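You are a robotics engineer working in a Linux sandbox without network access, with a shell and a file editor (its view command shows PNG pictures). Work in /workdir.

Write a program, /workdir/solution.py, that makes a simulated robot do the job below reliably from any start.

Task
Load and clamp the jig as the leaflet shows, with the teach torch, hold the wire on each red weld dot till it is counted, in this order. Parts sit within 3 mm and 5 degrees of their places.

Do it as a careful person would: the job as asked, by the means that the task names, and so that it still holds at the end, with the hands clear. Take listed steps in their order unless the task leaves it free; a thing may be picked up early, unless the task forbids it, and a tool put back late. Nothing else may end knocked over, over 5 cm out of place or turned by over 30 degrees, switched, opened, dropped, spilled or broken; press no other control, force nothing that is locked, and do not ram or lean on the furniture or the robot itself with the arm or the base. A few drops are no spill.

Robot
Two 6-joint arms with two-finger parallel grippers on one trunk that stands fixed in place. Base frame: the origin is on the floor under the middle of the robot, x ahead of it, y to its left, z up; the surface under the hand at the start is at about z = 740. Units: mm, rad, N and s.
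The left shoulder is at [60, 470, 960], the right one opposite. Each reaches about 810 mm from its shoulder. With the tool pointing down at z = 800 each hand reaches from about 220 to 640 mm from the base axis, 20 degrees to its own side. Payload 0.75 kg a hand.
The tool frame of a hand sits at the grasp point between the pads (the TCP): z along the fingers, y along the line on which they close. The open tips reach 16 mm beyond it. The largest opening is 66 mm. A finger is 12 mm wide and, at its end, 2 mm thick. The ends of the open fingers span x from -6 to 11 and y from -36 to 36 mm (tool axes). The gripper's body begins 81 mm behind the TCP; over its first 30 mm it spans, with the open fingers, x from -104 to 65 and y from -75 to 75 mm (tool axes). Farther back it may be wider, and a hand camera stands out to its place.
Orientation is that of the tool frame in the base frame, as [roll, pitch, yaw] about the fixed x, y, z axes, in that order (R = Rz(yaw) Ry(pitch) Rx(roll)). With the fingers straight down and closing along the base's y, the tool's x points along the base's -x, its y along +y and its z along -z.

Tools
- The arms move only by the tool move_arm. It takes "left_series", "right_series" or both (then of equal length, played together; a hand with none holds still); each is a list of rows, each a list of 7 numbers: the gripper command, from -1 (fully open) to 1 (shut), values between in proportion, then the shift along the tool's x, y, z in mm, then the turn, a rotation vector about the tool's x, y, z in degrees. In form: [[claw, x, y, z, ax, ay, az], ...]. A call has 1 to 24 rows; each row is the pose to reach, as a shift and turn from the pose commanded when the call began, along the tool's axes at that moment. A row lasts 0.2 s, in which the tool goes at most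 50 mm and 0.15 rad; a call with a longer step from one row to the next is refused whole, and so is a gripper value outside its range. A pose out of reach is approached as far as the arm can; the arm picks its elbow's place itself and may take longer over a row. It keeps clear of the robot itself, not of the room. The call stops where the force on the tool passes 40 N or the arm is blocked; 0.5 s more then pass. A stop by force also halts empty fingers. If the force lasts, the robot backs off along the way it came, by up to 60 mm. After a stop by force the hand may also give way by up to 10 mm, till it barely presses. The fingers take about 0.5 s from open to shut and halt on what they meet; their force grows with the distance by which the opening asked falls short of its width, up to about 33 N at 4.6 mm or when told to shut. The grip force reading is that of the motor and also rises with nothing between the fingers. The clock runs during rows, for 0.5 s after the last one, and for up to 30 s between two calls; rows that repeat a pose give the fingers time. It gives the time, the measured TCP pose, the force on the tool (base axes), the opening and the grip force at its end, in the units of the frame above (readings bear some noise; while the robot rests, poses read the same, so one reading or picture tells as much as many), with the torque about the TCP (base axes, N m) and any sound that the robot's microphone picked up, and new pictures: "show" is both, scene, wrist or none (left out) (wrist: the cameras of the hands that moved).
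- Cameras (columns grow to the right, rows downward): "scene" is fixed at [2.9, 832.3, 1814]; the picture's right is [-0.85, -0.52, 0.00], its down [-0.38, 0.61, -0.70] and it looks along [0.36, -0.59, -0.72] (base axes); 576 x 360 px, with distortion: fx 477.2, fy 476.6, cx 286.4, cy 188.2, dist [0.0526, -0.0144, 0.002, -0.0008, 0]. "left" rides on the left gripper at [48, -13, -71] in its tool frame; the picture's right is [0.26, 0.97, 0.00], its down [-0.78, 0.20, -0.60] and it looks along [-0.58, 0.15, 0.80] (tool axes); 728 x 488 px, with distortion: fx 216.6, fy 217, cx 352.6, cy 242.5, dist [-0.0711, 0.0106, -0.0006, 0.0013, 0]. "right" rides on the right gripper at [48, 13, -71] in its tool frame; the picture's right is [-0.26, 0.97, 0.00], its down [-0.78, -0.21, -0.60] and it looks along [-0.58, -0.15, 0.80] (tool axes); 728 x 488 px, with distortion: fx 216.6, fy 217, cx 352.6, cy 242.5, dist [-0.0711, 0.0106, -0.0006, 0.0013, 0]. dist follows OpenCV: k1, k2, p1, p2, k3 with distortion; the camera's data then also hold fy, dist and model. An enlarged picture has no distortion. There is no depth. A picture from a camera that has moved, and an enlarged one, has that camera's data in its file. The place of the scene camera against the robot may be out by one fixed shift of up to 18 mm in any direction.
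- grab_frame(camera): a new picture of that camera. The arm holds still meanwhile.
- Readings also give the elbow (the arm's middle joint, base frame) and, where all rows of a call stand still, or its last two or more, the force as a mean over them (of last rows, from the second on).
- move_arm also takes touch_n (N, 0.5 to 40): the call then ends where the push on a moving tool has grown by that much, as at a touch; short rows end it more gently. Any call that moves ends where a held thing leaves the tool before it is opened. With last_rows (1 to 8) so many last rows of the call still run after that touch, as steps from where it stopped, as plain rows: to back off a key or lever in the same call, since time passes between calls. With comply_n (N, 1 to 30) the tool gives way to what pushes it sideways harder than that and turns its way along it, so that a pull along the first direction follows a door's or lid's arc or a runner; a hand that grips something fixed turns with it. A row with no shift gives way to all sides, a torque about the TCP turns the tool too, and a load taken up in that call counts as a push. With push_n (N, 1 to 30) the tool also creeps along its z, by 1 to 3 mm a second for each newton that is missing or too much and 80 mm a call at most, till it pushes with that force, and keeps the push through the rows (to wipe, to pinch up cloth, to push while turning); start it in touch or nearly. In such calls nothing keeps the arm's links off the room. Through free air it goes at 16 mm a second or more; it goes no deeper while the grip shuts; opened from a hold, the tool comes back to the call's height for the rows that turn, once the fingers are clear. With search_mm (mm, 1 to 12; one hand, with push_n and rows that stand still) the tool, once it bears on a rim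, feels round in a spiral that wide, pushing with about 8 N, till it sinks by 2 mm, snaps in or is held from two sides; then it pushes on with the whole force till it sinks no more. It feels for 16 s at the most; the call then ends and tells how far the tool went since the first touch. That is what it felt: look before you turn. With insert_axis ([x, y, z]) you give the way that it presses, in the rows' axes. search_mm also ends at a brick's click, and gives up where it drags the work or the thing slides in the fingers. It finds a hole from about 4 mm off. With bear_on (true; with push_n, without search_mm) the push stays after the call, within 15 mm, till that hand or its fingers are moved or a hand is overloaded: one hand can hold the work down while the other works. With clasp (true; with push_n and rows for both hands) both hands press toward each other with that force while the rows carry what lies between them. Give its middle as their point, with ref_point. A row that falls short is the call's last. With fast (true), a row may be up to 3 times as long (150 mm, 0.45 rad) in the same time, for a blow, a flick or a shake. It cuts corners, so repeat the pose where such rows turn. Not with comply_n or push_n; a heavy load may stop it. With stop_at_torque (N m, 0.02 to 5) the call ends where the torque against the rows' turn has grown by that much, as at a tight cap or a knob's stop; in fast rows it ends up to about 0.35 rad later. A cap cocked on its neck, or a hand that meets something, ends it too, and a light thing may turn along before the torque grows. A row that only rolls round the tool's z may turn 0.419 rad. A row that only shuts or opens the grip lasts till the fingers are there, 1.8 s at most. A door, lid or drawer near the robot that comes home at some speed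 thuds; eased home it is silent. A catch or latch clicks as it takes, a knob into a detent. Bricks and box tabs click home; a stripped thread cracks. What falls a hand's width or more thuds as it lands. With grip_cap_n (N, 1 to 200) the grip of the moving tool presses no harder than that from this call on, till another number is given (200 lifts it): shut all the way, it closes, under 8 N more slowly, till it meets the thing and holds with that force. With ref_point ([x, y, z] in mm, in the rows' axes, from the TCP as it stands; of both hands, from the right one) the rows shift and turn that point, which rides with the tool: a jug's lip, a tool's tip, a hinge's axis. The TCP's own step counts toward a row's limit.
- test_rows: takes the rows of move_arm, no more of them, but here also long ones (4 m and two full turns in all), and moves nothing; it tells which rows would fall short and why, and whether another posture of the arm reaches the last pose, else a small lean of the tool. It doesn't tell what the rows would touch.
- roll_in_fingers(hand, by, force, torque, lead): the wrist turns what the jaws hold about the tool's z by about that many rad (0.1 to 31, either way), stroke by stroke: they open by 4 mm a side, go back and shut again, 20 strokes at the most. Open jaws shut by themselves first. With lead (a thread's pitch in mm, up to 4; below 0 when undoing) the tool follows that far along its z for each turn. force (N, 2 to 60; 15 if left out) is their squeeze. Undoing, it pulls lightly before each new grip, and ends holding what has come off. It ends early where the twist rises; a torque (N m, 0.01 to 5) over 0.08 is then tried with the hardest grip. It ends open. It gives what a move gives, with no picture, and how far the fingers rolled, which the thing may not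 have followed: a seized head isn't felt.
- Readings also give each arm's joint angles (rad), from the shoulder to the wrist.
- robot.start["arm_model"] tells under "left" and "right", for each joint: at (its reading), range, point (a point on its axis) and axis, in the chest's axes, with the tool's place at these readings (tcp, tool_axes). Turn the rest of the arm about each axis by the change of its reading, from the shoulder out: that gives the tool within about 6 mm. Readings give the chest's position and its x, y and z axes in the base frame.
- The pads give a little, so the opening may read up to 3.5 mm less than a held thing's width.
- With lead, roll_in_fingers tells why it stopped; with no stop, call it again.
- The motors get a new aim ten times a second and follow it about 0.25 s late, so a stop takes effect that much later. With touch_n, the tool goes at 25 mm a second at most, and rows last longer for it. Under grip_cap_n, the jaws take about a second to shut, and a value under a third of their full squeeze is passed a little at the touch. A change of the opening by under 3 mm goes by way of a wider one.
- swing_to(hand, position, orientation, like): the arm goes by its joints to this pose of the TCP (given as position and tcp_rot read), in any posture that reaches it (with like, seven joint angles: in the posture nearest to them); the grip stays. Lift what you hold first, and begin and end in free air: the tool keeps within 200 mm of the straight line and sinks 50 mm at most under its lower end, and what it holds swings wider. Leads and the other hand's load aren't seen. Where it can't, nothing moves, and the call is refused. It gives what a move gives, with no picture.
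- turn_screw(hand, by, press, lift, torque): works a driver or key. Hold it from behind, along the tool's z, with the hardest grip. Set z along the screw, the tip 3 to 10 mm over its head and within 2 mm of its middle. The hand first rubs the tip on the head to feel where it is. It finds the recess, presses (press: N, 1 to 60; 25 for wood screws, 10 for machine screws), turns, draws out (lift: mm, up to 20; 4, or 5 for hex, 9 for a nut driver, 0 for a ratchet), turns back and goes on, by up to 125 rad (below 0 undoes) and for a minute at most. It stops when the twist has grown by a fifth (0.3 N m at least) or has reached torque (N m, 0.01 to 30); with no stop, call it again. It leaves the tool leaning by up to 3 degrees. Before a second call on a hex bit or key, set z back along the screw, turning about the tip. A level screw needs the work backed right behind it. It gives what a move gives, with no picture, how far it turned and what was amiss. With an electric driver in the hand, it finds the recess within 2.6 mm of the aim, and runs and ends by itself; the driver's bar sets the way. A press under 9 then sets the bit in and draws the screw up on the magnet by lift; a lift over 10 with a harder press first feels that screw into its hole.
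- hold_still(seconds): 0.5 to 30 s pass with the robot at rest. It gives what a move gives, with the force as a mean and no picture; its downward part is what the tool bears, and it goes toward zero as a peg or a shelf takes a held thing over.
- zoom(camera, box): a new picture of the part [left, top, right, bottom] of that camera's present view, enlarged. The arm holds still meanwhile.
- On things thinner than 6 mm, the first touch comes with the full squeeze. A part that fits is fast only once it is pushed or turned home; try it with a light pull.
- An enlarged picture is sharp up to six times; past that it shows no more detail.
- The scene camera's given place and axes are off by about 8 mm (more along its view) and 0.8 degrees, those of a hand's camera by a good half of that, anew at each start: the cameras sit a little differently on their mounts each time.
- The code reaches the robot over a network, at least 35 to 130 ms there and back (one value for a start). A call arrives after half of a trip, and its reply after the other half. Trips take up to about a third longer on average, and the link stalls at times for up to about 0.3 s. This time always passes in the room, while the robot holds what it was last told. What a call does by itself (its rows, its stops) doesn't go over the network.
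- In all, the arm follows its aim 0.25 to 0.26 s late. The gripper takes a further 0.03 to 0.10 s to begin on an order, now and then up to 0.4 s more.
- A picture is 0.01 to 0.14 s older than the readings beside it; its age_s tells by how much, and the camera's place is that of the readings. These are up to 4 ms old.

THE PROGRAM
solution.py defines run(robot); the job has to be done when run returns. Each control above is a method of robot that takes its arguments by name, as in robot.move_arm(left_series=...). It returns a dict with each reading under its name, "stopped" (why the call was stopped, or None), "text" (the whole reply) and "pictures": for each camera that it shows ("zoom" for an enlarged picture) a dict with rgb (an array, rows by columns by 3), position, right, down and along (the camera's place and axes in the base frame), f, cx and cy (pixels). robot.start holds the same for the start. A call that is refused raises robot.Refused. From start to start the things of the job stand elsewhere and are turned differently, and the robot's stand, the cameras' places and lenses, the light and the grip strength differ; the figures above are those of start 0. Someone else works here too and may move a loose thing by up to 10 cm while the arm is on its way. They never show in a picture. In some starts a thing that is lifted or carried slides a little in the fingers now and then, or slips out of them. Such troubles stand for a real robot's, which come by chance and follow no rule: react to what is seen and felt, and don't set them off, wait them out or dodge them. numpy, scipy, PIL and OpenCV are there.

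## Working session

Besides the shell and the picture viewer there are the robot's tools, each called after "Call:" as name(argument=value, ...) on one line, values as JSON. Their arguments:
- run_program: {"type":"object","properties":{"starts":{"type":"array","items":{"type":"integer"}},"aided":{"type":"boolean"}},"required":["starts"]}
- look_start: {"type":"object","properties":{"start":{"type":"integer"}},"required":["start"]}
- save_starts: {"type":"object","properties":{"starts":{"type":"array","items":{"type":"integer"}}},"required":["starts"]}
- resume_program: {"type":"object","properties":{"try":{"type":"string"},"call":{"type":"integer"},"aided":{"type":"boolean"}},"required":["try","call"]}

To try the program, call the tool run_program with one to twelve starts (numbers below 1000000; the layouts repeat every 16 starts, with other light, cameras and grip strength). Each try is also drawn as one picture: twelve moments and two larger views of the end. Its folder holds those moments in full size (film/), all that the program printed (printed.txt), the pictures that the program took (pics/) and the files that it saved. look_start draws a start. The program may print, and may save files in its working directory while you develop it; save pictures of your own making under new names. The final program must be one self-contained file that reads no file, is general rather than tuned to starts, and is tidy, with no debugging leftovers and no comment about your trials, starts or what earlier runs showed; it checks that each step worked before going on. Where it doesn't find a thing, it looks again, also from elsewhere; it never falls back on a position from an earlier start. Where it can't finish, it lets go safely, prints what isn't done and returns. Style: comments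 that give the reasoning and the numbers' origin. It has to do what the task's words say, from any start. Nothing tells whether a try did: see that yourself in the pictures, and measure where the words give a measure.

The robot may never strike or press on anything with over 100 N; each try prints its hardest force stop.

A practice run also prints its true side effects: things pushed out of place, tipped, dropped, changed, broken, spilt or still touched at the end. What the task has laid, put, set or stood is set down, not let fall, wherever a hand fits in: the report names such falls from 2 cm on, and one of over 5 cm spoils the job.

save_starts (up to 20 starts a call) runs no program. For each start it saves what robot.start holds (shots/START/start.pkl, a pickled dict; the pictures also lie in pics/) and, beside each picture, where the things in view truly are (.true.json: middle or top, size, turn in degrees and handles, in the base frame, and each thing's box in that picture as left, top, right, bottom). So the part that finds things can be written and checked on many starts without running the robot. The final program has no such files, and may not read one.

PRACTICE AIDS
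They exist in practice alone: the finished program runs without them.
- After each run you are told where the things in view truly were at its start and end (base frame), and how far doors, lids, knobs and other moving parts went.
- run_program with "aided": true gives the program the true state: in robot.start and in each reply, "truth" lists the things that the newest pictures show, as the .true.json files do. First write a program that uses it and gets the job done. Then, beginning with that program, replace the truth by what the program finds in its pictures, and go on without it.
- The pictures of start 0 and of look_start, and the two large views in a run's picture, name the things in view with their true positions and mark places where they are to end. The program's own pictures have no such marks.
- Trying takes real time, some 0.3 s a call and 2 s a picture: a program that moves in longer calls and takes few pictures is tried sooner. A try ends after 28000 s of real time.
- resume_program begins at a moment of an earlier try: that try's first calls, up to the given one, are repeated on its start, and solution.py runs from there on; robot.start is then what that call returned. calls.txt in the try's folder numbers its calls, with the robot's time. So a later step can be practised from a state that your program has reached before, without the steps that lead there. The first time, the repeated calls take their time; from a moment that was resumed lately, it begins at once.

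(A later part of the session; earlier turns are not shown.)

```bash
cd /workdir && cat src/p3_vision.py
```

```text
# ------------------------------------------------------------------ pictures

def sample(image, pixels):
    x, y = np.moveaxis(np.array(pixels, np.float32, ndmin=3), 2, 0)
    values = cv2.remap(image, x, y, cv2.INTER_LINEAR, borderMode=cv2.BORDER_REPLICATE)
    return values.reshape(pixels.shape[:-1] + image.shape[2:])


class View:
    """A picture, its camera's pose, and the solids of the hand that stand in its way."""

    def __init__(self, picture):
        self.rgb = np.asarray(picture['rgb'], np.float32)
        self.size = np.array(self.rgb.shape[1::-1])
        self.focal = np.array([picture['f'], picture.get('fy', picture['f'])])
        self.middle = np.array([picture['cx'], picture['cy']]) - 0.5  # given from the pixel's corner
        self.dist = np.array(picture.get('dist', np.zeros(5)), float)
        self.pose = shift(*picture['position'])
        axes = np.array([picture['right'], picture['down'], picture['along']]).T
        self.pose[:3, :3] = Rotation.from_matrix(axes).as_matrix()
        self.hand, self.gradients = [], {}

    @property
    def eye(self):
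        return self.pose[:3, 3]

    def project(self, points):
        seen = carry(inverse(self.pose), points)
        x, y = (np.clip(seen[..., k] / np.maximum(seen[..., 2], 1e-3), -9, 9) for k in (0, 1))
        k1, k2, p1, p2, k3 = self.dist
        r2 = x * x + y * y
        gain = 1 + r2 * (k1 + r2 * (k2 + r2 * k3))
        bent = np.stack([x * gain + 2 * p1 * x * y + p2 * (r2 + 2 * x * x),
                         y * gain + 2 * p2 * x * y + p1 * (r2 + 2 * y * y)], -1)
        return bent * self.focal + self.middle

    def rays(self, pixels):
        flat = ((np.array(pixels, float) - self.middle) / self.focal).reshape(-1, 1, 2)
        flat = cv2.undistortPointsIter(flat, np.eye(3), self.dist, None, None, (3, 40, 1e-7))
        return unit(np.c_[flat[:, 0], np.ones(len(flat))]) @ self.pose[:3, :3].T

    def on_level(self, pixels, z):
        rays = self.rays(pixels)
        return self.eye + rays * ((z - self.eye[2]) / np.minimum(rays[:, 2], -1e-3))[:, None]

    def frames(self, points):
        pixels = self.project(points)
        return ((pixels > 3) & (pixels < self.size - 4)).all(-1)

    def shows(self, points, solids):
        shown, solids = self.frames(points), self.hand + solids
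        lows, highs = bounds(solids)
        # Only a sight line through the sphere about a solid needs a closer look.
        offsets, radii = (lows + highs) / 2 - self.eye, length(highs - lows) / 2
        near = (offsets @ unit(points - self.eye).T) ** 2 > (length(offsets) ** 2 - radii ** 2)[:, None]
        for i in np.flatnonzero(near.any(1)):
            doubtful = shown & near[i]
            shown[doubtful] = ~solids[i].hides(points[doubtful], self.eye)
        return shown

    def contour(self, outline, solids):
        """The samples that this camera sees as a silhouette or as a ring, about 2 px apart."""
        sight = unit(self.eye - outline[:, 0])
        one, other = (outline[:, 2] * sight).sum(1), (outline[:, 3] * sight).sum(1)
        lit = (outline[:, 4] != PALE).any(1) | (outline[:, 2, 2] > 0.6)  # metal is pale only from above
        outline = outline[(one * other < 0) | ((one == other) & (one > 0.15) & lit)]
        outline = outline[self.shows(outline[:, 0], solids)]
        cells = (self.project(outline[:, 0]) / 2).astype(int)
        return outline[np.unique(cells, axis=0, return_index=True)[1]]

    def linearise(self, contour, about):
        """Pixels, outward normals, and how the pixels move with a step of the frame `about`."""
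        points = contour[:, 0]
        pixels = self.project(points)
        slope = np.stack([self.project(points + e * 0.01) - pixels for e in np.eye(3)], -1) * 100
        normals = unit(np.einsum('nij,nj->ni', slope, contour[:, 1]))[:, ::-1] * (1, -1)
        outward = np.einsum('nij,nj->ni', slope, contour[:, 2] + contour[:, 3])
        flat = (contour[:, 2] == contour[:, 3]).all(1)
        outward[flat] = np.einsum('nij,nj->ni', slope, np.cross(contour[:, 1], contour[:, 2]))[flat]
        normals *= np.sign((normals * outward).sum(1))[:, None]
        axes, arms = about[:3, :3].T, points - about[:3, 3]
        motion = [arms * 0 + a for a in axes] + [np.radians(np.cross(a, arms)) for a in axes]
        return pixels, normals, slope @ np.stack(motion, -1)

    def support(self, pixels, normals, tones, blur):
        """From -1 to 1: whether edges run as these normals say. Grain and clutter give 0 on average."""
        if blur not in self.gradients:
            smooth = cv2.GaussianBlur(self.rgb, (0, 0), blur) * 1.25 * np.hypot(blur, 1)  # a step's height
            self.gradients[blur] = [cv2.Sobel(smooth.astype(np.float32), -1, k, 1 - k, ksize=1) for k in (1, 0)]
        right, down = (sample(gradient, pixels) for gradient in self.gradients[blur])
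        (x, y), tones = np.float32(normals.T[..., None]), np.float32(tones)
        across = np.maximum(edge_strength(-right * x - down * y, tones), 0) ** 2
        along = edge_strength(right * y - down * x, tones) ** 2
        return (across - along) / (across + along + 14 ** 2)


def edge_strength(fall, tones):
    """How strongly a fall of colour, from inside to outside, speaks for an edge of these tones."""
    return np.where(tones.any(-1), np.einsum('...i,...i', fall, tones), np.sqrt(np.einsum('...i,...i', fall, fall) / 2))


class Match:
    """A fitted step, what the picture says of it, and how well the picture's edges support it."""

    def __init__(self, step=np.zeros(6), contour=np.zeros((0, 5, 3)), support=(), information=np.zeros((6, 6))):
        self.step, self.contour, self.support, self.information = step, contour, support, information
        weights = sample_weights(contour)
        self.share = weights @ support / (weights.sum() + 1)
        # Even a wrong outline can be pushed about till a third of it is supported.
        self.evidence = np.sum(support - 0.4 * weights) if len(contour) else -np.inf


def sample_weights(contour):
    """Bare metal often mirrors its background so well that its edge does not show."""
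    return np.where(contour[:, 4].any(1), 1, 0.4)


def search(view, contour, about, spread, trials):
    """The step of `about` that lays a contour best on edges: a grid over 3 sigma of `spread`."""
    stride = 1 + len(contour) // 110
    pixels, normals, motion = view.linearise(contour[::stride], about)
    root = np.linalg.cholesky(spread)
    _, sizes, ways = np.linalg.svd((motion @ root).reshape(-1, 6) / np.sqrt(len(pixels)), full_matrices=False)
    pitch = 1.25
    while np.prod(2 * np.round(3 * sizes / pitch) + 1) > trials:
        pitch *= 1.25
    counts = np.round(3 * sizes / pitch).astype(int)
    grid = combinations(*[np.arange(-n, n + 1) * 3 / max(n, 1) for n in counts]).T
    steps = grid @ ways @ root.T
    places = pixels + (steps @ motion.reshape(-1, 6).T).reshape(len(steps), -1, 2)
    scores = view.support(places, normals, contour[::stride, 4], 0.6 * pitch).mean(1) - 0.004 * (grid ** 2).sum(1)
    return steps[scores.argmax()], pitch


def match(view, outline, own, others, about, spread, rough=False):
    """Fit an outline to the picture by a step of the frame `about`, of covariance `spread`.

    The solids `own` move with the outline, `others` stay; both may hide parts of it.
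    """
    def contour_at(step):
        T = about @ to_pose(step) @ inverse(about)
        seen = view.contour(carry_outline(T, outline), moved(own, T) + others)
        return carry_outline(inverse(T), seen)

    contour = contour_at(np.zeros(6))
    if len(contour) < 8:
        return Match()
    step, pitch = search(view, contour, about, spread, 600 if rough else 4000)
    prior = np.linalg.inv(spread)
    for k, reach in enumerate([2 + 1.5 * pitch, 2 + pitch, 3, 2.5, 2, 2, 2][:4 if rough else 7]):
        if k in (0, 3) and not rough:
            contour = contour_at(step)
            if len(contour) < 8:
                return Match()
        frame = about @ to_pose(step)
        pixels, normals, motion = view.linearise(carry_outline(frame @ inverse(about), contour), frame)
        across = np.arange(-reach - 1, reach + 1.01, 0.25)
        colours = sample(view.rgb, pixels[:, None] + across[:, None] * normals[:, None])
        strength = np.maximum(edge_strength(colours[:, :-6] - colours[:, 6:], contour[:, 4:]), 0)
        peak = (strength[:, 1:-1] >= strength[:, :-2]) & (strength[:, 1:-1] > strength[:, 2:])
        strength, across = strength[:, 1:-1], across[4:-4]
        best = (strength * peak * np.exp(-(across / reach) ** 2)).argmax(1)
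        top = (strength * peak)[np.arange(len(best)), best]
        crest = np.maximum(strength - 0.75 * top[:, None], 1e-9) * (abs(across - across[best, None]) < 1.1)
        miss = crest @ across / crest.sum(1)
        # Grain is about 4 grey levels; a clear edge is good to 0.6 px; far misses are other things.
        weight = top ** 2 / (top ** 2 + 12 ** 2) / (1 + (miss / (0.3 * reach)) ** 2) ** 2 / 0.6 ** 2
        slope = np.einsum('ni,nij->nj', normals, motion)
        information = slope.T * weight @ slope
        change = np.linalg.solve(information + prior, slope.T * weight @ miss - prior @ step)
        step = to_step(to_pose(step) @ to_pose(change))
    # The models are true to 0.3 mm.
    slack = 0.3 * length(slope[:, :3])
    support = view.support(pixels + normals * np.clip(miss, -slack, slack)[:, None], normals, contour[:, 4], 0.75)
    return Match(step, contour, support, information)


def blobs(mask, least):
    _, _, stats, centres = cv2.connectedComponentsWithStats(mask.astype(np.uint8))
    return centres[1:][stats[1:, cv2.CC_STAT_AREA] >= least]


def brass_blobs(view):
    """Brass lacks blue far more than the bench's wood does, and has more green than the red grips."""
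    red, green, blue = np.moveaxis(view.rgb, 2, 0)
    return blobs(((green - blue) / (green + blue + 20) > 0.27) & (green > 0.55 * red), 5)


def from_above(view, z, xs, ys):
    """The picture laid on the level z: rows run along x, columns along y."""
    points = combinations(xs, ys, [z]).T
    return sample(view.rgb, view.project(points).reshape(len(xs), len(ys), 2)), points


def jig_guesses(view):
    """Places in the robot's frame at which the picture shows the stops' pattern, best first."""
    xs, ys = np.arange(100, 900, 2.0), np.arange(-700, 700, 2.0)
    _, green, blue = np.moveaxis(from_above(view, PLATE + 7, xs, ys)[0], 2, 0)
    pattern = np.zeros((101, 161), np.float32)
    for stop in STOPS:
        (i, j), (k, l) = np.round([stop.low[:2] / 2, stop.high[:2] / 2]).astype(int) + (50, 80)
        pattern[i:k + 1, j:l + 1] = 1
    score = cv2.matchTemplate((green - blue) / (green + blue + 20),
                              cv2.GaussianBlur(pattern, (0, 0), 1.5), cv2.TM_CCOEFF_NORMED)
    return [shift(xs[i + 50], ys[j + 80]) for i, j in peaks(score, 15, 0.15)[:3]]


def peaks(score, apart, least):
    """The cells of a map's local maxima, highest first."""
    highest = cv2.dilate(score, np.ones((2 * apart + 1,) * 2, np.uint8))
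    cells = np.argwhere((score == highest) & (score > least))
    return cells[np.argsort(-score[tuple(cells.T)])]


def align_with_stops(view):
    """Correct a camera's pose that is degrees off: each two blobs vote for a turn onto two stops."""
    stops, pixels = np.array([stop.points.mean(0) for stop in STOPS]), brass_blobs(view)
    if len(pixels) < 8:
        return False
    seen, known, ranges = view.rays(pixels), unit(stops - view.eye), length(stops - view.eye)
    pairs = np.argwhere(seen @ known.T > np.cos(np.radians(10)))
    if len(pairs) < 8:
        return False
    drawn = pairs[np.random.default_rng(0).integers(len(pairs), size=(2, 60000))]
    a, b = seen[drawn[..., 0]], known[drawn[..., 1]]
    alike = np.flatnonzero(abs(length(a[0] - a[1]) - length(b[0] - b[1])) < 0.08 * length(b[0] - b[1]))

    def axes(rays):
        middle, across = unit(rays[0] + rays[1]), unit(rays[0] - rays[1])
        return np.stack([middle, across, np.cross(middle, across)], -1)[alike[:3000]]

    cosines = seen @ axes(a) @ axes(b).transpose(0, 2, 1) @ known.T
    misses = np.sqrt(np.maximum(2 - 2 * cosines.max(1), 0)) * ranges
    best = np.maximum(1 - misses / 8, 0).sum(1).argmax()
    hit = misses[best] < 7
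    if hit.sum() < 8:
        return False
    before, pixels = view.pose, pixels[cosines[best].argmax(0)[hit]]

    def residuals(step):
        view.pose = before @ to_pose(step)
        return np.r_[(view.project(stops[hit]) - pixels).ravel(), step[:3] / 10]

    residuals(least_squares(residuals, np.zeros(6), loss='soft_l1', x_scale=[5] * 3 + [1] * 3).x)
    return True


def sigmas(*values):
    return np.diag(np.square(values, dtype=float))


def locate_camera(view, others, spread):
    """Fit a camera to the jig. Gives the match, its step now being the camera's own, or None."""
    before = view.pose
    for rough in (False, True):
        view.pose = before
        # A grid search is sure up to about a degree; beyond that the blobs come first.
        if align_with_stops(view) if rough else spread.diagonal()[3:].max() < 1:
            fit = match(view, JIG_OUTLINE, FIXED, others, view.pose,
                        sigmas(3, 3, 3, 0.6, 0.6, 0.4) if rough else spread)
            if fit.share > 0.5 and len(fit.contour) > 70:
                view.pose = view.pose @ inverse(to_pose(fit.step))
                fit.step = to_step(inverse(before) @ view.pose)
                return fit
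    view.pose = before
    return None


def measure(view, kind, pose, others, about, spread, rough=False):
    """Fit a thing that is thought to be at a pose. The match's `pose` is where it is seen."""
    fit = match(view, carry_outline(pose, kind.outline), moved(kind.solids, pose), others, about, spread, rough)
    fit.pose, fit.contour = about @ to_pose(fit.step) @ inverse(about) @ pose, carry_outline(inverse(pose), fit.contour)
    return fit
```

```bash
cd /workdir && cat src/p4_parts.py
```

```text
# ------------------------------------------------------------------ recognising parts

SURE = 0.55  # the share of support that shows a part; a wrong outline gets about a third
# Pale things that are no parts; the last are the plate's bolts and label, and the rack's screws.
DECOYS = [TEACH_UNIT, *CLAMP_BASES, *[turned([(7, 0), (7, 4)]).moved(shift(*bolt)) for bolt in BOLTS],
          box((-118, -88), (62, 150), (PLATE, PLATE + 1), spacing=20),
          *[box((x - 7, x + 7), (-242, -227), (TABLE, TABLE + 7)) for x in (-175, 155)]]


def rested(kind, pose):
    """The nearest pose in which a part rests on the bench or on the plate."""
    rest = max(kind.rests, key=lambda rest: rest[2, :3] @ pose[2, :3])
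    level = PLATE if JIG_PLATE.distance(np.r_[pose[:2, 3], TABLE + 8]) < 0 else TABLE
    return shift(*pose[:2, 3], level) @ turn('z', heading((pose @ inverse(rest))[:3, 0])) @ rest


def levelled(kind, pose):
    """A peg looks the same however it is spun. When it leans, its y is kept level."""
    if kind in PEGS and 10 < tilt(pose[:3, 2]) < 170:
        return shift(*pose[:3, 3]) @ turn('z', heading(pose[:3, 2])) @ turn('y', tilt(pose[:3, 2]))
    return pose


def distance_between(kind, one, other):
    """How far a part's ends are apart in two poses; for a bar, those of its top face."""
    ends = [(0, 0, 0), (0, 0, kind.high[2])] if kind in PEGS else [kind.high * (x, 0, 1) for x in (-1, 1)]
    return min(length(carry(one @ spin, ends) - carry(other, ends)).max() for spin in kind.spins)


def colour_votes(view, kind):
    """From -1 to 1 for each pixel: whether it has the colour of this kind of part's top.

    The wood's red is the measure of the light. A pin's blue passes its red by 0.65 of that or more,
    the rack's by 0.25. Steel seen from above is a grey of 0.9 or more, all else of less than 0.75.
    """
    red, _, blue = np.moveaxis(view.rgb, 2, 0)
    light = np.median(np.r_[red[(blue < 0.8 * red) & (blue > 0.3 * red) & (red > 60)], 160])
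    excess = (blue - red) / light - 0.45 if kind is PIN else (1.5 * view.rgb.min(2) - 0.5 * view.rgb.max(2)) / light - 0.75
    return np.float32(np.clip(excess / 0.12, -1, 1))


def colour_map(view, kind, known):
    """The votes in 2 mm cells at the height of a bar's top, with 0 for all that is hidden or known."""
    votes, covered = colour_votes(view, kind), np.zeros(view.rgb.shape[:2], np.uint8)
    for solid in view.hand + known + DECOYS:
        ahead = solid.points[unit(solid.points - view.eye) @ view.pose[:3, 2] > 0.3]
        if len(ahead):
            cv2.fillConvexPoly(covered, cv2.convexHull(np.int32(view.project(ahead).round())), 1)
    votes[cv2.dilate(covered, np.ones((3, 3))) > 0] = 0
    points = combinations(np.arange(-250, 320, 2), np.arange(-640, 640, 2), [TABLE + 25]).T.reshape(285, 640, 3)
    return sample(votes, view.project(points)) * (view.frames(points) & (tilt(unit(view.eye - points)) < 66)), points


def contrast(votes, inside, *outsides):
    """For each cell, from -1 to 1, how far the votes are for the area inside and against the others."""
    kernel = 0.65 * inside / inside.sum() - 0.35 * np.mean([outside / outside.sum() for outside in outsides], 0)
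    scores = cv2.filter2D(votes, -1, np.float32(kernel), borderType=cv2.BORDER_CONSTANT)
    scores[:22] = 0  # the pale floor shows beside the front edge of the bench
    return scores


def peg_suspects(view, kind, known):
    """Points on the sight lines of patches of the size of a peg's head."""
    votes, points = colour_map(view, kind, known)
    radius = np.hypot(*np.mgrid[-24:25:2, -24:25:2])
    scores = contrast(votes, radius < 9, abs(radius - 19) < 4)
    return [points[[i], j] for i, j in peaks(scores, 9, 0.42)[:8]]


def bar_suspects(view, kind, known):
    """The ends of strips of a bar's size: pale inside, and not so beside them or beyond their ends."""
    votes, points = colour_map(view, kind, known)
    half, ways, scores = kind.high[0], circle(90)[:45], []
    x, y = np.mgrid[-half // 2 - 13:half // 2 + 14, -half // 2 - 13:half // 2 + 14] * 2
    for way in ways:
        along, across = abs(x * way[0] + y * way[1]) - half, abs(y * way[0] - x * way[1])
        scores.append(contrast(votes, (along < 0) & (across < 11), (along < 0) & (abs(across - 19) < 4),
                               (abs(along - 14) < 6) & (across < 10)))
    best = np.argmax(scores, 0)
    return [points[i, j] + np.outer((-half, half), ways[best[i, j]])
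            for i, j in peaks(np.max(scores, 0), 10, 0.6)[:6]]


def peg_poses(kind, eye, ends):
    """Poses with the head on this sight line: first in every rest, then propped up."""
    head = kind.solids[0].high * (0, 0, 1)

    def on_line(rest, yaw, level):
        pose = shift(z=level) @ turn('z', yaw) @ rest
        anchor = carry(pose, head / 2) + (head / 2 if kind is BUSH else 0)  # only a bush's top is pale
        return shift(*eye + (ends[0] - eye) * (eye - anchor)[2] / (eye - ends[0])[2] - anchor) @ pose

    upright, lying, inverted = kind.rests
    ways = [(upright, 0), (inverted, 0)] + [(lying, yaw) for yaw in range(0, 360, 24)]
    poses = [on_line(*way, level) for way in ways for level in (TABLE, PLATE, PLATE + 12, FRAME)]
    yield [pose for pose in poses if abs(rested(kind, pose) - pose).max() < 1] or poses[:2]
    yield poses


def bar_poses(kind, eye, ends):
    """Poses with the top's ends on these sight lines: on the bench, then propped up, then also rolled."""
    def on_lines(levels, roll):
        a, b = eye + (ends - eye) * ((eye[2] - 25 - np.array(levels)) / (eye - ends)[:, 2])[:, None]
        top = shift(*(a + b) / 2) @ turn('z', heading(b - a)) @ turn('y', tilt(unit(b - a)) - 90)
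        return top @ turn('x', roll) @ shift(z=-12.5)

    yield on_lines((TABLE, TABLE), 0) @ shift(*combinations((-14, 0, 14), (-10, 0, 10)))
    for rolls in ([0], [-25, 25]):
        yield [on_lines(levels, roll) for levels in TABLE + combinations(*[range(0, 61, 15)] * 2).T for roll in rolls]


def best_fit(view, kind, poses, others):
    """The best match of a part that lies within a centimetre or so of one of these poses."""
    size = np.degrees(1 / np.maximum(length(kind.corners[:, None] * (1 - np.eye(3))).max(0), 25))  # per mm

    def on_level(pose, rough):
        return measure(view, kind, pose, others, shift(*pose[:3, 3]), sigmas(3.5, 3.5, 2, 0.6, 0.6, 2.5 * size[2]), rough)

    ranked = sorted((on_level(pose, True) for pose in poses), key=lambda fit: -fit.evidence)
    best = max((on_level(fit.pose, False) for fit in ranked[:3]), key=lambda fit: fit.evidence)
    # It may lie askew; and which face of a bar is up shows only in the holes and marks.
    for roll in (0, 90, 180, 270) if kind in BARS else [0]:
        pose = best.pose @ turn('x', roll)
        fit = measure(view, kind, pose, others, pose, sigmas(3, 3, 3, *3 * size) / (9 if roll else 1))
        if fit.evidence > best.evidence + 3 + (0 if roll else 0.15 * abs(best.evidence)):
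            best = fit
    best.pose = levelled(kind, best.pose)
    return best


def settled(view, kind, pose):
    """A picture tells a part's distance only to a twentieth; its resting on something tells it better."""
    rest, middle = rested(kind, pose), kind.solids[0].high * (0, 0, kind in PEGS)
    sight = carry(pose, middle) - view.eye
    stretch = (carry(rest, middle) - view.eye)[2] / sight[2] - 1
    rest = shift(*carry(pose, middle) + sight * stretch - carry(rest, middle)) @ rest
    likely = abs(stretch) < 0.025 + 4 / length(sight) and distance_between(kind, shift(*sight * stretch) @ pose, rest) < 4
    return rest if likely else pose


def is_whole(view, kind, fit, others):
    """Whether a match is of a whole part, and not of a piece of some other thing."""
    if fit.share < SURE or len(fit.contour) < 20:
        return False
    body = kind.solids[0].moved(fit.pose)
    shown = view.shows(body.points[body.points[:, 2] > body.points[:, 2].mean()], others).mean()
    if kind in PEGS:
        return shown > 0.6
    beyond = fit.contour[:, 0, 0] / (kind.high[0] - 0.5)
    ends = [np.mean(fit.support[end]) for end in (beyond > 1, beyond < -1) if end.sum() > 3]
    return shown > 0.65 and len(ends) > (kind is not RAIL) and min(ends) > 0.4


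def identify(view, kinds, ends, others, thorough):
    """The part of one of these kinds that a suspect is, or None. Propped-up ones take long to try."""
    found = []
    for poses in (peg_poses if kinds[0] in PEGS else bar_poses)(kinds[0], view.eye, ends):
        found += [(best_fit(view, kind, poses, others), kind) for kind in kinds]
        # Marks down, a marked tube looks like the plain one: that has the first claim.
        fit, kind = max(found, key=lambda pair: pair[0].evidence + 3 * (pair[1] is PLAIN))
        if fit.share > 0.75 or not thorough:
            break
    identify.fit=fit
    return Thing(kind, settled(view, kind, fit.pose)) if is_whole(view, kind, fit, others) else None


def is_gone(view, part, others):
    """Whether the place of a part's top is in plain view and lacks its colour."""
    body = part.solids[0]
    top = body.points[body.points[:, 2] > body.high[2] - 3]
    top = 0.7 * top + 0.3 * top.mean(0)
    near = length(part.place - view.eye) < 320 and tilt(unit(view.eye - part.place)) < 50
    return near and view.shows(top, others).all() and sample(colour_votes(view, part.kind), view.project(top)).max() < -0.5
```

```bash
cd /workdir && cat src/p5_arm.py src/p6_plan.py
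```

```text
# ------------------------------------------------------------------ an arm

class Trouble(Exception):
    """A step that did not work, and what was seen or felt."""


# The links as robot.start['arm_model'] gives them: waist, shoulder, elbow, roll, pitch, roll.
SHOULDERS = {'left': shift(60, 470, 960), 'right': shift(60, -470, 960)}
LINKS = [(shift(), 'z'), (shift(), 'y'), (shift(59.55, 0, 300), 'y'),
         (shift(z=200), 'z'), (shift(z=100), 'y'), (shift(z=199.7), 'z')]
# Rough masses (kg) and their places on links 1 to 5: only the shape of the sag matters.
MASSES = [(0.8, (20, 0, 200)), (0.32, (0, 0, 105)), (0.41, (0, 0, 51)), (0.12, (0, 0, 50)),
          (0.6, (-15, 0, -105))]
# Within the joints' ranges. The shoulder gets no farther than 66.5 degrees, near a straight elbow
# friction reads as a crash, and near a straight wrist the two rolls spin.
LOWEST = np.array([-120, -60, 33, -150, 8, -171.0])
HIGHEST = np.array([120, 66.5, 150, 150, 122, 171.0])
# How far each joint rests from its command after moving backward (first row) and forward.
FRICTION = np.array([[0.12, 2.4, 0.6, 0.1, 0.1, 0.0], [-0.1, 0.25, 0.1, -0.1, -0.1, -0.2]])
# What may be wrong in the readings, as standard deviations: the shoulder's pose, the joints' zeros,
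# their sag per N m, their gain per radian, the tool's pose, and a rest that holds only nearby.
ERRORS = np.array([[15, 15, 6, 0.4, 0.4, 0.1], [1, 1.2, 1.2, 2, 1.5, 3.5], [0.01, 0.2, 0.3, 1, 0.8, 2],
                   [0.2, 0.8, 0.4, 0.3, 0.3, 0.1], [1, 1, 1, 0.3, 0.3, 0.3],
                   [0.5, 0.5, 0.5, 0.12, 0.12, 0.1]])


def link_poses(q):
    turns = [link @ turn(axis, q[..., k]) for k, (link, axis) in enumerate(LINKS)]
    return list(itertools.accumulate(turns, np.matmul))


def joint_angles(T):
    """The inverse of link_poses, elbow up. Out of reach, the arm points toward the pose."""
    wrist = T[..., :3, 3] - 199.7 * T[..., :3, 2]
    upper, crank = np.hypot(59.55, 300), np.degrees(np.arctan2(59.55, 300))
    bend = np.arccos(np.clip((length(wrist) ** 2 - upper ** 2 - 300 ** 2) / (600 * upper), -1,
                             np.cos(np.radians(LOWEST[2] - 7 - crank))))
    waist, elbow = heading(wrist), np.degrees(bend) + crank
    shoulder = tilt(unit(wrist)) - crank - np.degrees(np.arctan2(np.sin(bend), upper / 300 + np.cos(bend)))
    rest = turn('y', -shoulder - elbow) @ turn('z', -waist) @ T
    return np.stack([waist, shoulder, elbow, heading(rest[..., 2]), tilt(rest[..., 2]),
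                     heading(rest[..., 2, :2] * (-1, 1))], -1)


def within_range(q):
    return ((q >= LOWEST) & (q <= HIGHEST)).all(-1)


def subdivide(corners, pace=1.0):
    """Joint angles, one set a row, along straight legs: about 30 mm or 7 degrees a row."""
    path = []
    for a, b in zip(corners, corners[1:]):
        n = int(np.max(abs(b - a) / (3.5, 3, 4, 7, 6, 7)) / pace) + 1
        path += [a + (b - a) * k / n for k in range(1, n + 1)]
    return path


class Arm:
    """One arm, moved by its joints in the jig's frame and calibrated by a Kalman filter."""

    def __init__(self, robot, name):
        self.robot, self.name = robot, name
        self.shoulder = SHOULDERS[name]  # in the jig's frame, once the jig is found
        self.errors, self.spread = np.zeros(ERRORS.size), sigmas(*ERRORS.ravel())
        self.held, self.grip = None, None  # the thing in the hand, and the tool's pose in its frame
        self.read(robot.start)
        self.opening = self.gap
        self.aim, self.goal = self.q, self.q  # the command, and where it was to bring the joints
        self.lag = FRICTION.copy()
        self.mount = self.find_mount(View(robot.start['pictures'][name]))

    def take_command(self):
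        """Rows count from the commanded pose, which no reading gives: so command a known one."""
        self.read(self.robot.swing_to(hand=self.name, position=self.reply[self.name + '_position'],
                                      orientation=self.reply[self.name + '_tcp_rot'],
                                      like=self.reply[self.name + '_joint angles']))

    def read(self, reply):
        self.reply, self.gap = reply, reply[self.name + '_opening']
        self.reading = shift(*reply[self.name + '_position'])
        self.reading[:3, :3] = Rotation.from_euler('xyz', reply[self.name + '_tcp_rot']).as_matrix()
        # The pose reads finer than the joints do.
        self.q = joint_angles(inverse(SHOULDERS[self.name]) @ self.reading)

    def find_mount(self, view):
        """The camera's pose on the tool, from where the fingers show in its picture."""
        view.pose = inverse(self.reading) @ view.pose
        fingers = finger_pair(FINGER_END, self.gap)
        outline = outline_of(fingers)
        fit = match(view, outline[outline[:, 0, 2] > -20], fingers, [], view.pose,
                    sigmas(3.5, 3.5, 5, 0.5, 0.5, 0.5))
        return view.pose @ inverse(to_pose(fit.step))

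    def joint_errors(self, q, errors):
        _, zero, sag, gain, _, _ = errors.reshape(6, 6)
        links, torques, moment, weight = link_poses(q), np.zeros(q.shape), 0, 0
        for k in range(5, 0, -1):
            mass, place = MASSES[k - 1]
            moment, weight = moment + mass * links[k][..., :3, :] @ (*place, 1), weight + mass
            lever = moment - weight * links[k][..., :3, 3]
            axis = links[k][..., :3, 'xyz'.index(LINKS[k][1])]
            torques[..., k] = (np.cross(lever, (0, 0, -0.00981)) * axis).sum(-1)
        return zero + sag * torques + gain * np.radians(q - (0, 25, 75, 0, 60, 0))

    def pose_at(self, q, errors=None):
        errors = self.errors if errors is None else errors
        tool = link_poses(q + self.joint_errors(q, errors))[-1]
        return self.shoulder @ to_pose(errors[:6]) @ tool @ to_pose(errors[24:30] + errors[30:])

    def joints_for(self, pose):
        errors = self.errors
        q = joint_angles(inverse(self.shoulder @ to_pose(errors[:6])) @ pose
                         @ inverse(to_pose(errors[24:30] + errors[30:])))
        return q - self.joint_errors(q - errors[6:12], errors)

    @property
    def pose(self):
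        return self.pose_at(self.q)

    def place_camera(self, view):
        view.pose = self.pose @ self.mount
        view.hand = moved(finger_pair(FINGER, self.gap) + HAND_BODY[:1], self.pose)

    def calibrate(self, view, others):
        """Give a hand picture its true pose, and learn the arm's errors from it."""
        self.place_camera(view)
        hiding = others + (moved(self.held.kind.solids, self.load_pose) if self.held else [])
        expected = inverse(view.pose)

        def linearised(errors):
            steps = np.array([to_step(expected @ self.pose_at(self.q, errors + nudge) @ self.mount)
                              for nudge in np.eye(len(errors) + 1, len(errors)) * 0.01])
            return steps[-1], (steps[:-1] - steps[-1]).T * 100

        _, slope = linearised(self.errors)
        fit = locate_camera(view, hiding, slope @ self.spread @ slope.T + sigmas(1, 1, 1, 0.2, 0.2, 0.2))
        if fit:
            # Neighbouring edge samples err alike, so a picture is trusted to 0.2 mm at best.
            noise = inverse(fit.information + sigmas(*[0.02] * 6)) * 3 + sigmas(0.2, 0.2, 0.2, 0.04, 0.04, 0.04)
            errors = self.errors
            for _ in range(3):
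                step, slope = linearised(errors)
                gain = self.spread @ slope.T @ inverse(slope @ self.spread @ slope.T + noise)
                errors = self.errors + gain @ (fit.step - step + slope @ (errors - self.errors))
            self.errors, self.spread = errors, self.spread - gain @ slope @ self.spread
            self.spread = (self.spread + self.spread.T) / 2
        self.place_camera(view)
        return fit

    def forget_nearby(self, travel):
        """The error that holds only nearby fades over some 25 degrees of joint travel."""
        kept = np.r_[np.ones(30), np.full(6, np.exp(-travel / 25))]
        self.errors = self.errors * kept
        self.spread = self.spread * np.outer(kept, kept) + np.diag((1 - kept ** 2) * ERRORS.ravel() ** 2)

    def send(self, aims, **options):
        """Command these joint angles, a row each. False if the robot stopped short."""
        aims = list(aims)
        while aims:
            start, rows = inverse(link_poses(self.aim)[-1]), []
            while aims and len(rows) < 24:
                step = to_step(inverse(link_poses(self.aim)[-1]) @ link_poses(aims[0])[-1])
                parts = int(max(length(step[:3]) / 45, length(step[3:]) / 8)) + 1
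                self.aim = aims.pop(0) if parts == 1 else self.aim + (aims[0] - self.aim) / parts
                rows.append([1 - self.opening / 33, *to_step(start @ link_poses(self.aim)[-1])])
                if length(rows[-1][4:]) > 120:  # a rotation vector turns over at 180 degrees
                    break
            before = self.q
            self.read(self.robot.move_arm(**{self.name + '_series': np.array(rows).tolist()},
                                          **({} if aims else options)))
            self.forget_nearby(length(self.q - before))
            stopped = self.reply['stopped'] or ''
            if stopped:
                self.aim = self.goal = self.q  # after a stop the command is the measured pose
            if self.held and ('left the tool' in stopped or self.gap < 4):
                thing = self.let_go()
                raise Trouble('the %s slipped out of the fingers' % thing.kind.name)
            if stopped:
                return False
        return True

    def follow(self, path, free=True, **options):
        """Bring the joints along a path, each commanded as far beyond it as friction holds it back."""
        aims, aim, way, before = [], self.aim, np.full(6, -1), self.q
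        for q in path:
            moving = abs(q - self.goal) > 0.04
            way = np.where(moving, q > self.goal, way)
            aim = np.where(moving, q - self.lag[way, range(6)], aim)
            self.goal = np.where(moving, q, self.goal)
            aims.append(np.clip(aim, LOWEST - (3, 3, 7, 3, 4, 3), HIGHEST + (3, 0, 3, 3, 3, 3)))
        if not self.send(aims + aims[-1:], **options):
            return False
        for k in np.flatnonzero((way >= 0) & free & (abs(self.q - before) > 0.7)):
            lag = self.lag[way[k], k] + 0.7 * (self.q[k] - self.goal[k])
            self.lag[way[k], k] = np.clip(lag, FRICTION[way[k], k] - 1.5, FRICTION[way[k], k] + 1.5)
        return True

    def line(self, start, end, pace):
        """Joint angles along a straight move of the tool, `pace` mm a row."""
        step = to_step(inverse(start) @ end)
        n = int(max(length(step[:3]), 3 * length(step[3:])) / pace) + 1
        return list(self.joints_for(np.array([start @ to_pose(step * k / n) for k in range(1, n + 1)])))

    def slide(self, pose, pace=8.0, free=True):
        """Move straight. `free` says that nothing is in touch, so that any lag is the joints' own."""
        self.goal = self.q
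        return self.follow(self.line(self.pose, pose, pace), free)

    def miss(self, pose, points=(FINGER_TIPS,)):
        """How far these points of the tool are from where a pose has them, in plan and upward."""
        misses = carry(self.pose, points) - carry(pose, points)
        return length(misses[:, :2]).max(), max(misses[:, 2], key=abs)

    def reach(self, pose, tolerance, points=(FINGER_TIPS,)):
        """Move straight to a pose, and nudge the joints till these points of the tool lie right.

        The joints stick and slip by a millimetre or two, so it is a matter of trying again.
        """
        self.slide(pose)
        for tries in range(9):
            aside, above = self.miss(pose, points)
            if max(aside, abs(above) / 2) < tolerance * (1 + tries / 8):
                return
            target, self.goal = self.joints_for(pose), self.q
            off = abs(target - self.q) > np.array([0.05, 0.15, 0.15, 0.2, 0.15, 0.25]) * tolerance
            self.follow(subdivide([self.q, np.where(off, target, self.q)], 0.3))
        if max(self.miss(pose, points)) > 3 + tolerance:
            raise Trouble('the %s hand does not get to where it is sent' % self.name)

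    def open(self, opening):
        """Set the fingers and wait till they are there, or have halted on something."""
        self.opening = float(np.clip(opening, 0, 66))
        for _ in range(3):
            before = self.gap
            self.send([self.aim] * 3)
            if abs(self.gap - self.opening) < 1.5 or abs(self.gap - before) < 0.5:
                return

    @property
    def load_pose(self):
        return self.pose @ inverse(self.grip)

    def let_go(self):
        """Take the held thing to be no longer in the hand."""
        thing, self.held = self.held, None
        thing.put(levelled(thing.kind, self.load_pose))
        return thing


# ------------------------------------------------------------------ planning

def hold(along, height, lean, deep=0.0):
    """The tool's pose, leaning about the closing line, its tips `deep` beyond (along, 0, height)."""
    return shift(along, 0, height) @ turn('y', 180 + lean) @ shift(z=deep) @ shift(*-FINGER_TIPS)


def holds_of(kind):
    """The ways to hold a kind of part: the tool's poses in its frame, its widths there, their costs."""
    leans = np.array([0, 10, 20, 28, 35, 42, 48, 55])
    if kind in BARS:
        offsets = range(-75, 76, 15) if kind is RAIL else (-25, -10, 0, 10, 25)
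        roll, along, lean = combinations((0, 90, 180, 270), offsets, np.union1d(leans, -leans))
        return turn('x', roll) @ hold(along, -3, lean), np.full(len(lean), 25), (along / 25) ** 2
    # By the head from any side; by the stem where a fallen peg's head is hemmed in.
    head, stem = kind.solids
    ways = [(max(7.5, head.high[2] / 2), lean, 2 * head.high[0], 0) for lean in (*leans, 65, 80, 95, 110)]
    ways += [(head.high[2] - 3.5, lean, 2 * head.high[0], 3) for lean in leans[3:]]  # for more reach
    ways += [(height, lean, 2 * stem.high[0], 2) for height in (-13, stem.low[2] + 7) for lean in (80, 95, 110, 130)]
    height, lean, width, cost = np.r_[ways, np.array(ways[1:]) * (1, -1, 1, 1)].T
    return hold(0, height, lean, 3.5), width, cost


def strain(q):
    """What a posture costs: nothing in mid-range, much near the limits, where moves get rough."""
    margins = np.minimum(q - LOWEST, HIGHEST - q)
    cost = 7 * (np.maximum(1 - margins / (20, 8, 25, 30, 28, 15), 0) ** 2).sum(-1)
    return np.where((margins > (1, 1, 1, 3, 2, 3)).all(-1), cost, np.inf)


def reach_cost(arm, tools, lift=60):
    """What it costs an arm to grip or let go at these poses, and to lift straight up from them.

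    The fingers have to close about level, and the less they lean the better.
    """
    lean = tilt(-tools[..., :3, 2])
    costs = np.where((abs(tools[..., 2, 1]) < 0.6) & (lean < 58),
                     (lean / 42) ** 2 + 10 * tools[..., 2, 1] ** 2, np.inf)
    fit = np.isfinite(costs)
    low, high = arm.joints_for(tools[fit]), arm.joints_for(shift(z=lift) @ tools[fit])
    costs[fit] += np.maximum(strain(low), strain(high)) + (abs(high - low).max(-1) / 25) ** 4
    return costs


def hand_gap(pose, opening, obstacles):
    """The hand's room at a pose. Its body is modelled more roughly than its fingers."""
    return clearance(moved(finger_pair(FINGER, opening), pose), obstacles,
                     clearance(moved(HAND_BODY, pose), obstacles) - 3)


def crowding(pose, opening, obstacles):
    """What the things around cost the hand, which comes and goes straight from above."""
    gap = hand_gap(pose, opening, obstacles)
    return 12 / (gap + 1.5) - 12 / 18.5 if gap > 0.5 else np.inf


def free_spots(kind, rests, obstacles):
    """Poses in which a part can be left on the bench, and a cost for each one's lack of room."""
    obstacles = [solid for solid in obstacles if solid is not BENCH_TOP]
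    spots, gaps = [], []
    for rest in rests:
        upright_peg = kind in PEGS and rest is kind.rests[0]
        x, y, yaw = combinations(np.arange(-195, 200, 30), np.arange(-300, 460, 30),
                                 [0] if upright_peg else np.arange(0, 180 if rest is kind.rests[0] else 360, 30))
        corners = carry(rest, kind.corners)
        column = box(*zip(corners.min(0)[:2], corners.max(0)[:2]), (2, 140), spacing=12)
        spots += list(shift(x, y, TABLE) @ turn('z', yaw) @ rest)
        gaps += [clearance([there], obstacles, min(25, there.low[0] - BENCH_TOP.low[0]))
                 for there in map(column.moved, shift(x, y, TABLE) @ turn('z', yaw))]
    spots, gaps = np.array(spots), np.array(gaps)
    return spots[gaps > 9], 30 / gaps[gaps > 9]


class Move:
    """One carry: the arm, its grip on the part, and the part's poses before and after."""

    def __init__(self, part, arm, grip, width, source, target, in_jig, cost):
        self.part, self.arm, self.grip, self.width = part, arm, grip, width
        self.source, self.target, self.in_jig, self.cost = source, target, in_jig, cost


def plan_move(arms, part, slots, obstacles):
    """The next carry on a part's way to the first of these slots, or None if there is no way.

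    With no slots, the way ends upright anywhere on the bench. A bar that no hand reaches squarely
    is gripped as if it lay rolled a little, for so it will once the fingers have shut.
    """
    sunk, plans = max(0, TABLE - min(solid.low[2] for solid in part.solids)), []
    for roll in (0, 10, -10, 18, -18, 26, -26) if part.kind in BARS else [0]:
        pose = shift(z=sunk + abs(roll) / 8) @ part.pose @ turn('x', roll)
        plans += plans_from(pose, arms, part, slots, obstacles)
        if any(reach_cost(plan.arm, plan.source @ plan.grip[None]) < 7 or plan.arm.held for plan in plans):
            break
    return min(plans, key=lambda plan: plan.cost, default=None)


def plans_from(pose, arms, part, slots, obstacles):
    """The first carries of the best ways with one carry, two, and so on till one way is cheap.

    A way may lead over free spots or the other slots, where the part changes hands or grips. Costs
    are first those of reach alone; those of crowding, which take long to find, are added for the
    best way until that has them all.
    """
    kind = part.kind
    holds, widths, awkward = holds_of(kind)
    holder = [a for a, arm in enumerate(arms) if arm.held is part]
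    for a in holder:
        holds, widths, awkward = np.r_[[arms[a].grip], holds], np.r_[arms[a].gap + 1, widths], np.r_[0, awkward]
    # A peg is let go just over its seat, so that the fingertips stay off the frame.
    poses = np.array([pose] + [shift(z=3 * (kind in PEGS)) @ slot for slot in slots])

    def reach_costs(poses):
        return np.array([[reach_cost(arm, pose @ kind.spins @ holds[:, None]) + awkward[:, None] / 2
                          for arm in arms] for pose in poses], np.float32)

    def cheapest(carries, tolls, goals):
        least = costs.min(-1)
        while True:
            to_go, choices = np.where(goals, tolls, np.inf), []
            for _ in range(carries):
                onward = least + to_go[:, None, None]
                totals = (least + onward.min(0)).reshape(len(poses), -1)
                choices.insert(0, (totals, onward.argmin(0)))
                to_go = totals.min(1) + tolls
            if np.isinf(totals[0].min()):
                return None
            at, grasps = 0, []
            for options, ends in choices:
                way = np.unravel_index(options[at].argmin(), ends.shape)
                grasps += [(end, *way, costs[end][way].argmin()) for end in (at, ends[way])]
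                at = ends[way]
            if known.issuperset(grasps):
                (_, a, h, s), (at, _, _, t) = grasps[:2]
                return Move(part, arms[a], holds[h], widths[h], pose @ kind.spins[s],
                            poses[at] @ kind.spins[t], at <= len(slots), totals[0].min())
            at, a, h, s = grasp = min(set(grasps) - known)
            opening = widths[h] + (5 if 0 < at <= len(slots) else 8)
            costs[grasp] += crowding(poses[at] @ kind.spins[s] @ holds[h], opening, obstacles)
            least[at, a, h] = costs[at, a, h].min()
            known.add(grasp)

    costs, known, plans = reach_costs(poses), set(), []
    for a in holder:
        costs[0], costs[0, a, 0, 0], known = np.inf, 0, {(0, a, 0, 0)}
    tolls = np.r_[np.inf, np.where(np.arange(len(slots)), 7, 0)]
    if slots:
        plans.append(cheapest(1, tolls, np.arange(len(poses)) == 1))
    # A fallen peg may be laid down another way round; a rolled bar is righted by standing it on end.
    fallen = (pose @ kind.spins)[:, 2, 2].max() < 0.85
    rests = kind.rests[:1] + ((kind.rests[1:2] if kind in PEGS else kind.rests[4:5]) if fallen else [])
    for carries in (2, 3, 4) if slots else (1, 2, 3):
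        if np.isinf(costs[0]).all() or any(plan and plan.cost < 12 * carries - 17 for plan in plans):
            break
        if len(poses) == 1 + len(slots):
            spots, cramped = free_spots(kind, rests, obstacles)
            poses, costs = np.r_[poses, spots], np.r_[costs, reach_costs(spots)]
            tolls = np.r_[tolls, 5 + cramped + length(spots[:, :3, 3] - part.place) / 400]  # 5 a carry
        away = (length(poses[:, :3, 3] - part.place) > 60) & (poses[:, 2, 2] > 0.9)
        plans.append(cheapest(carries, tolls, np.arange(len(poses)) == 1 if slots else away))
    return list(filter(None, plans))
```

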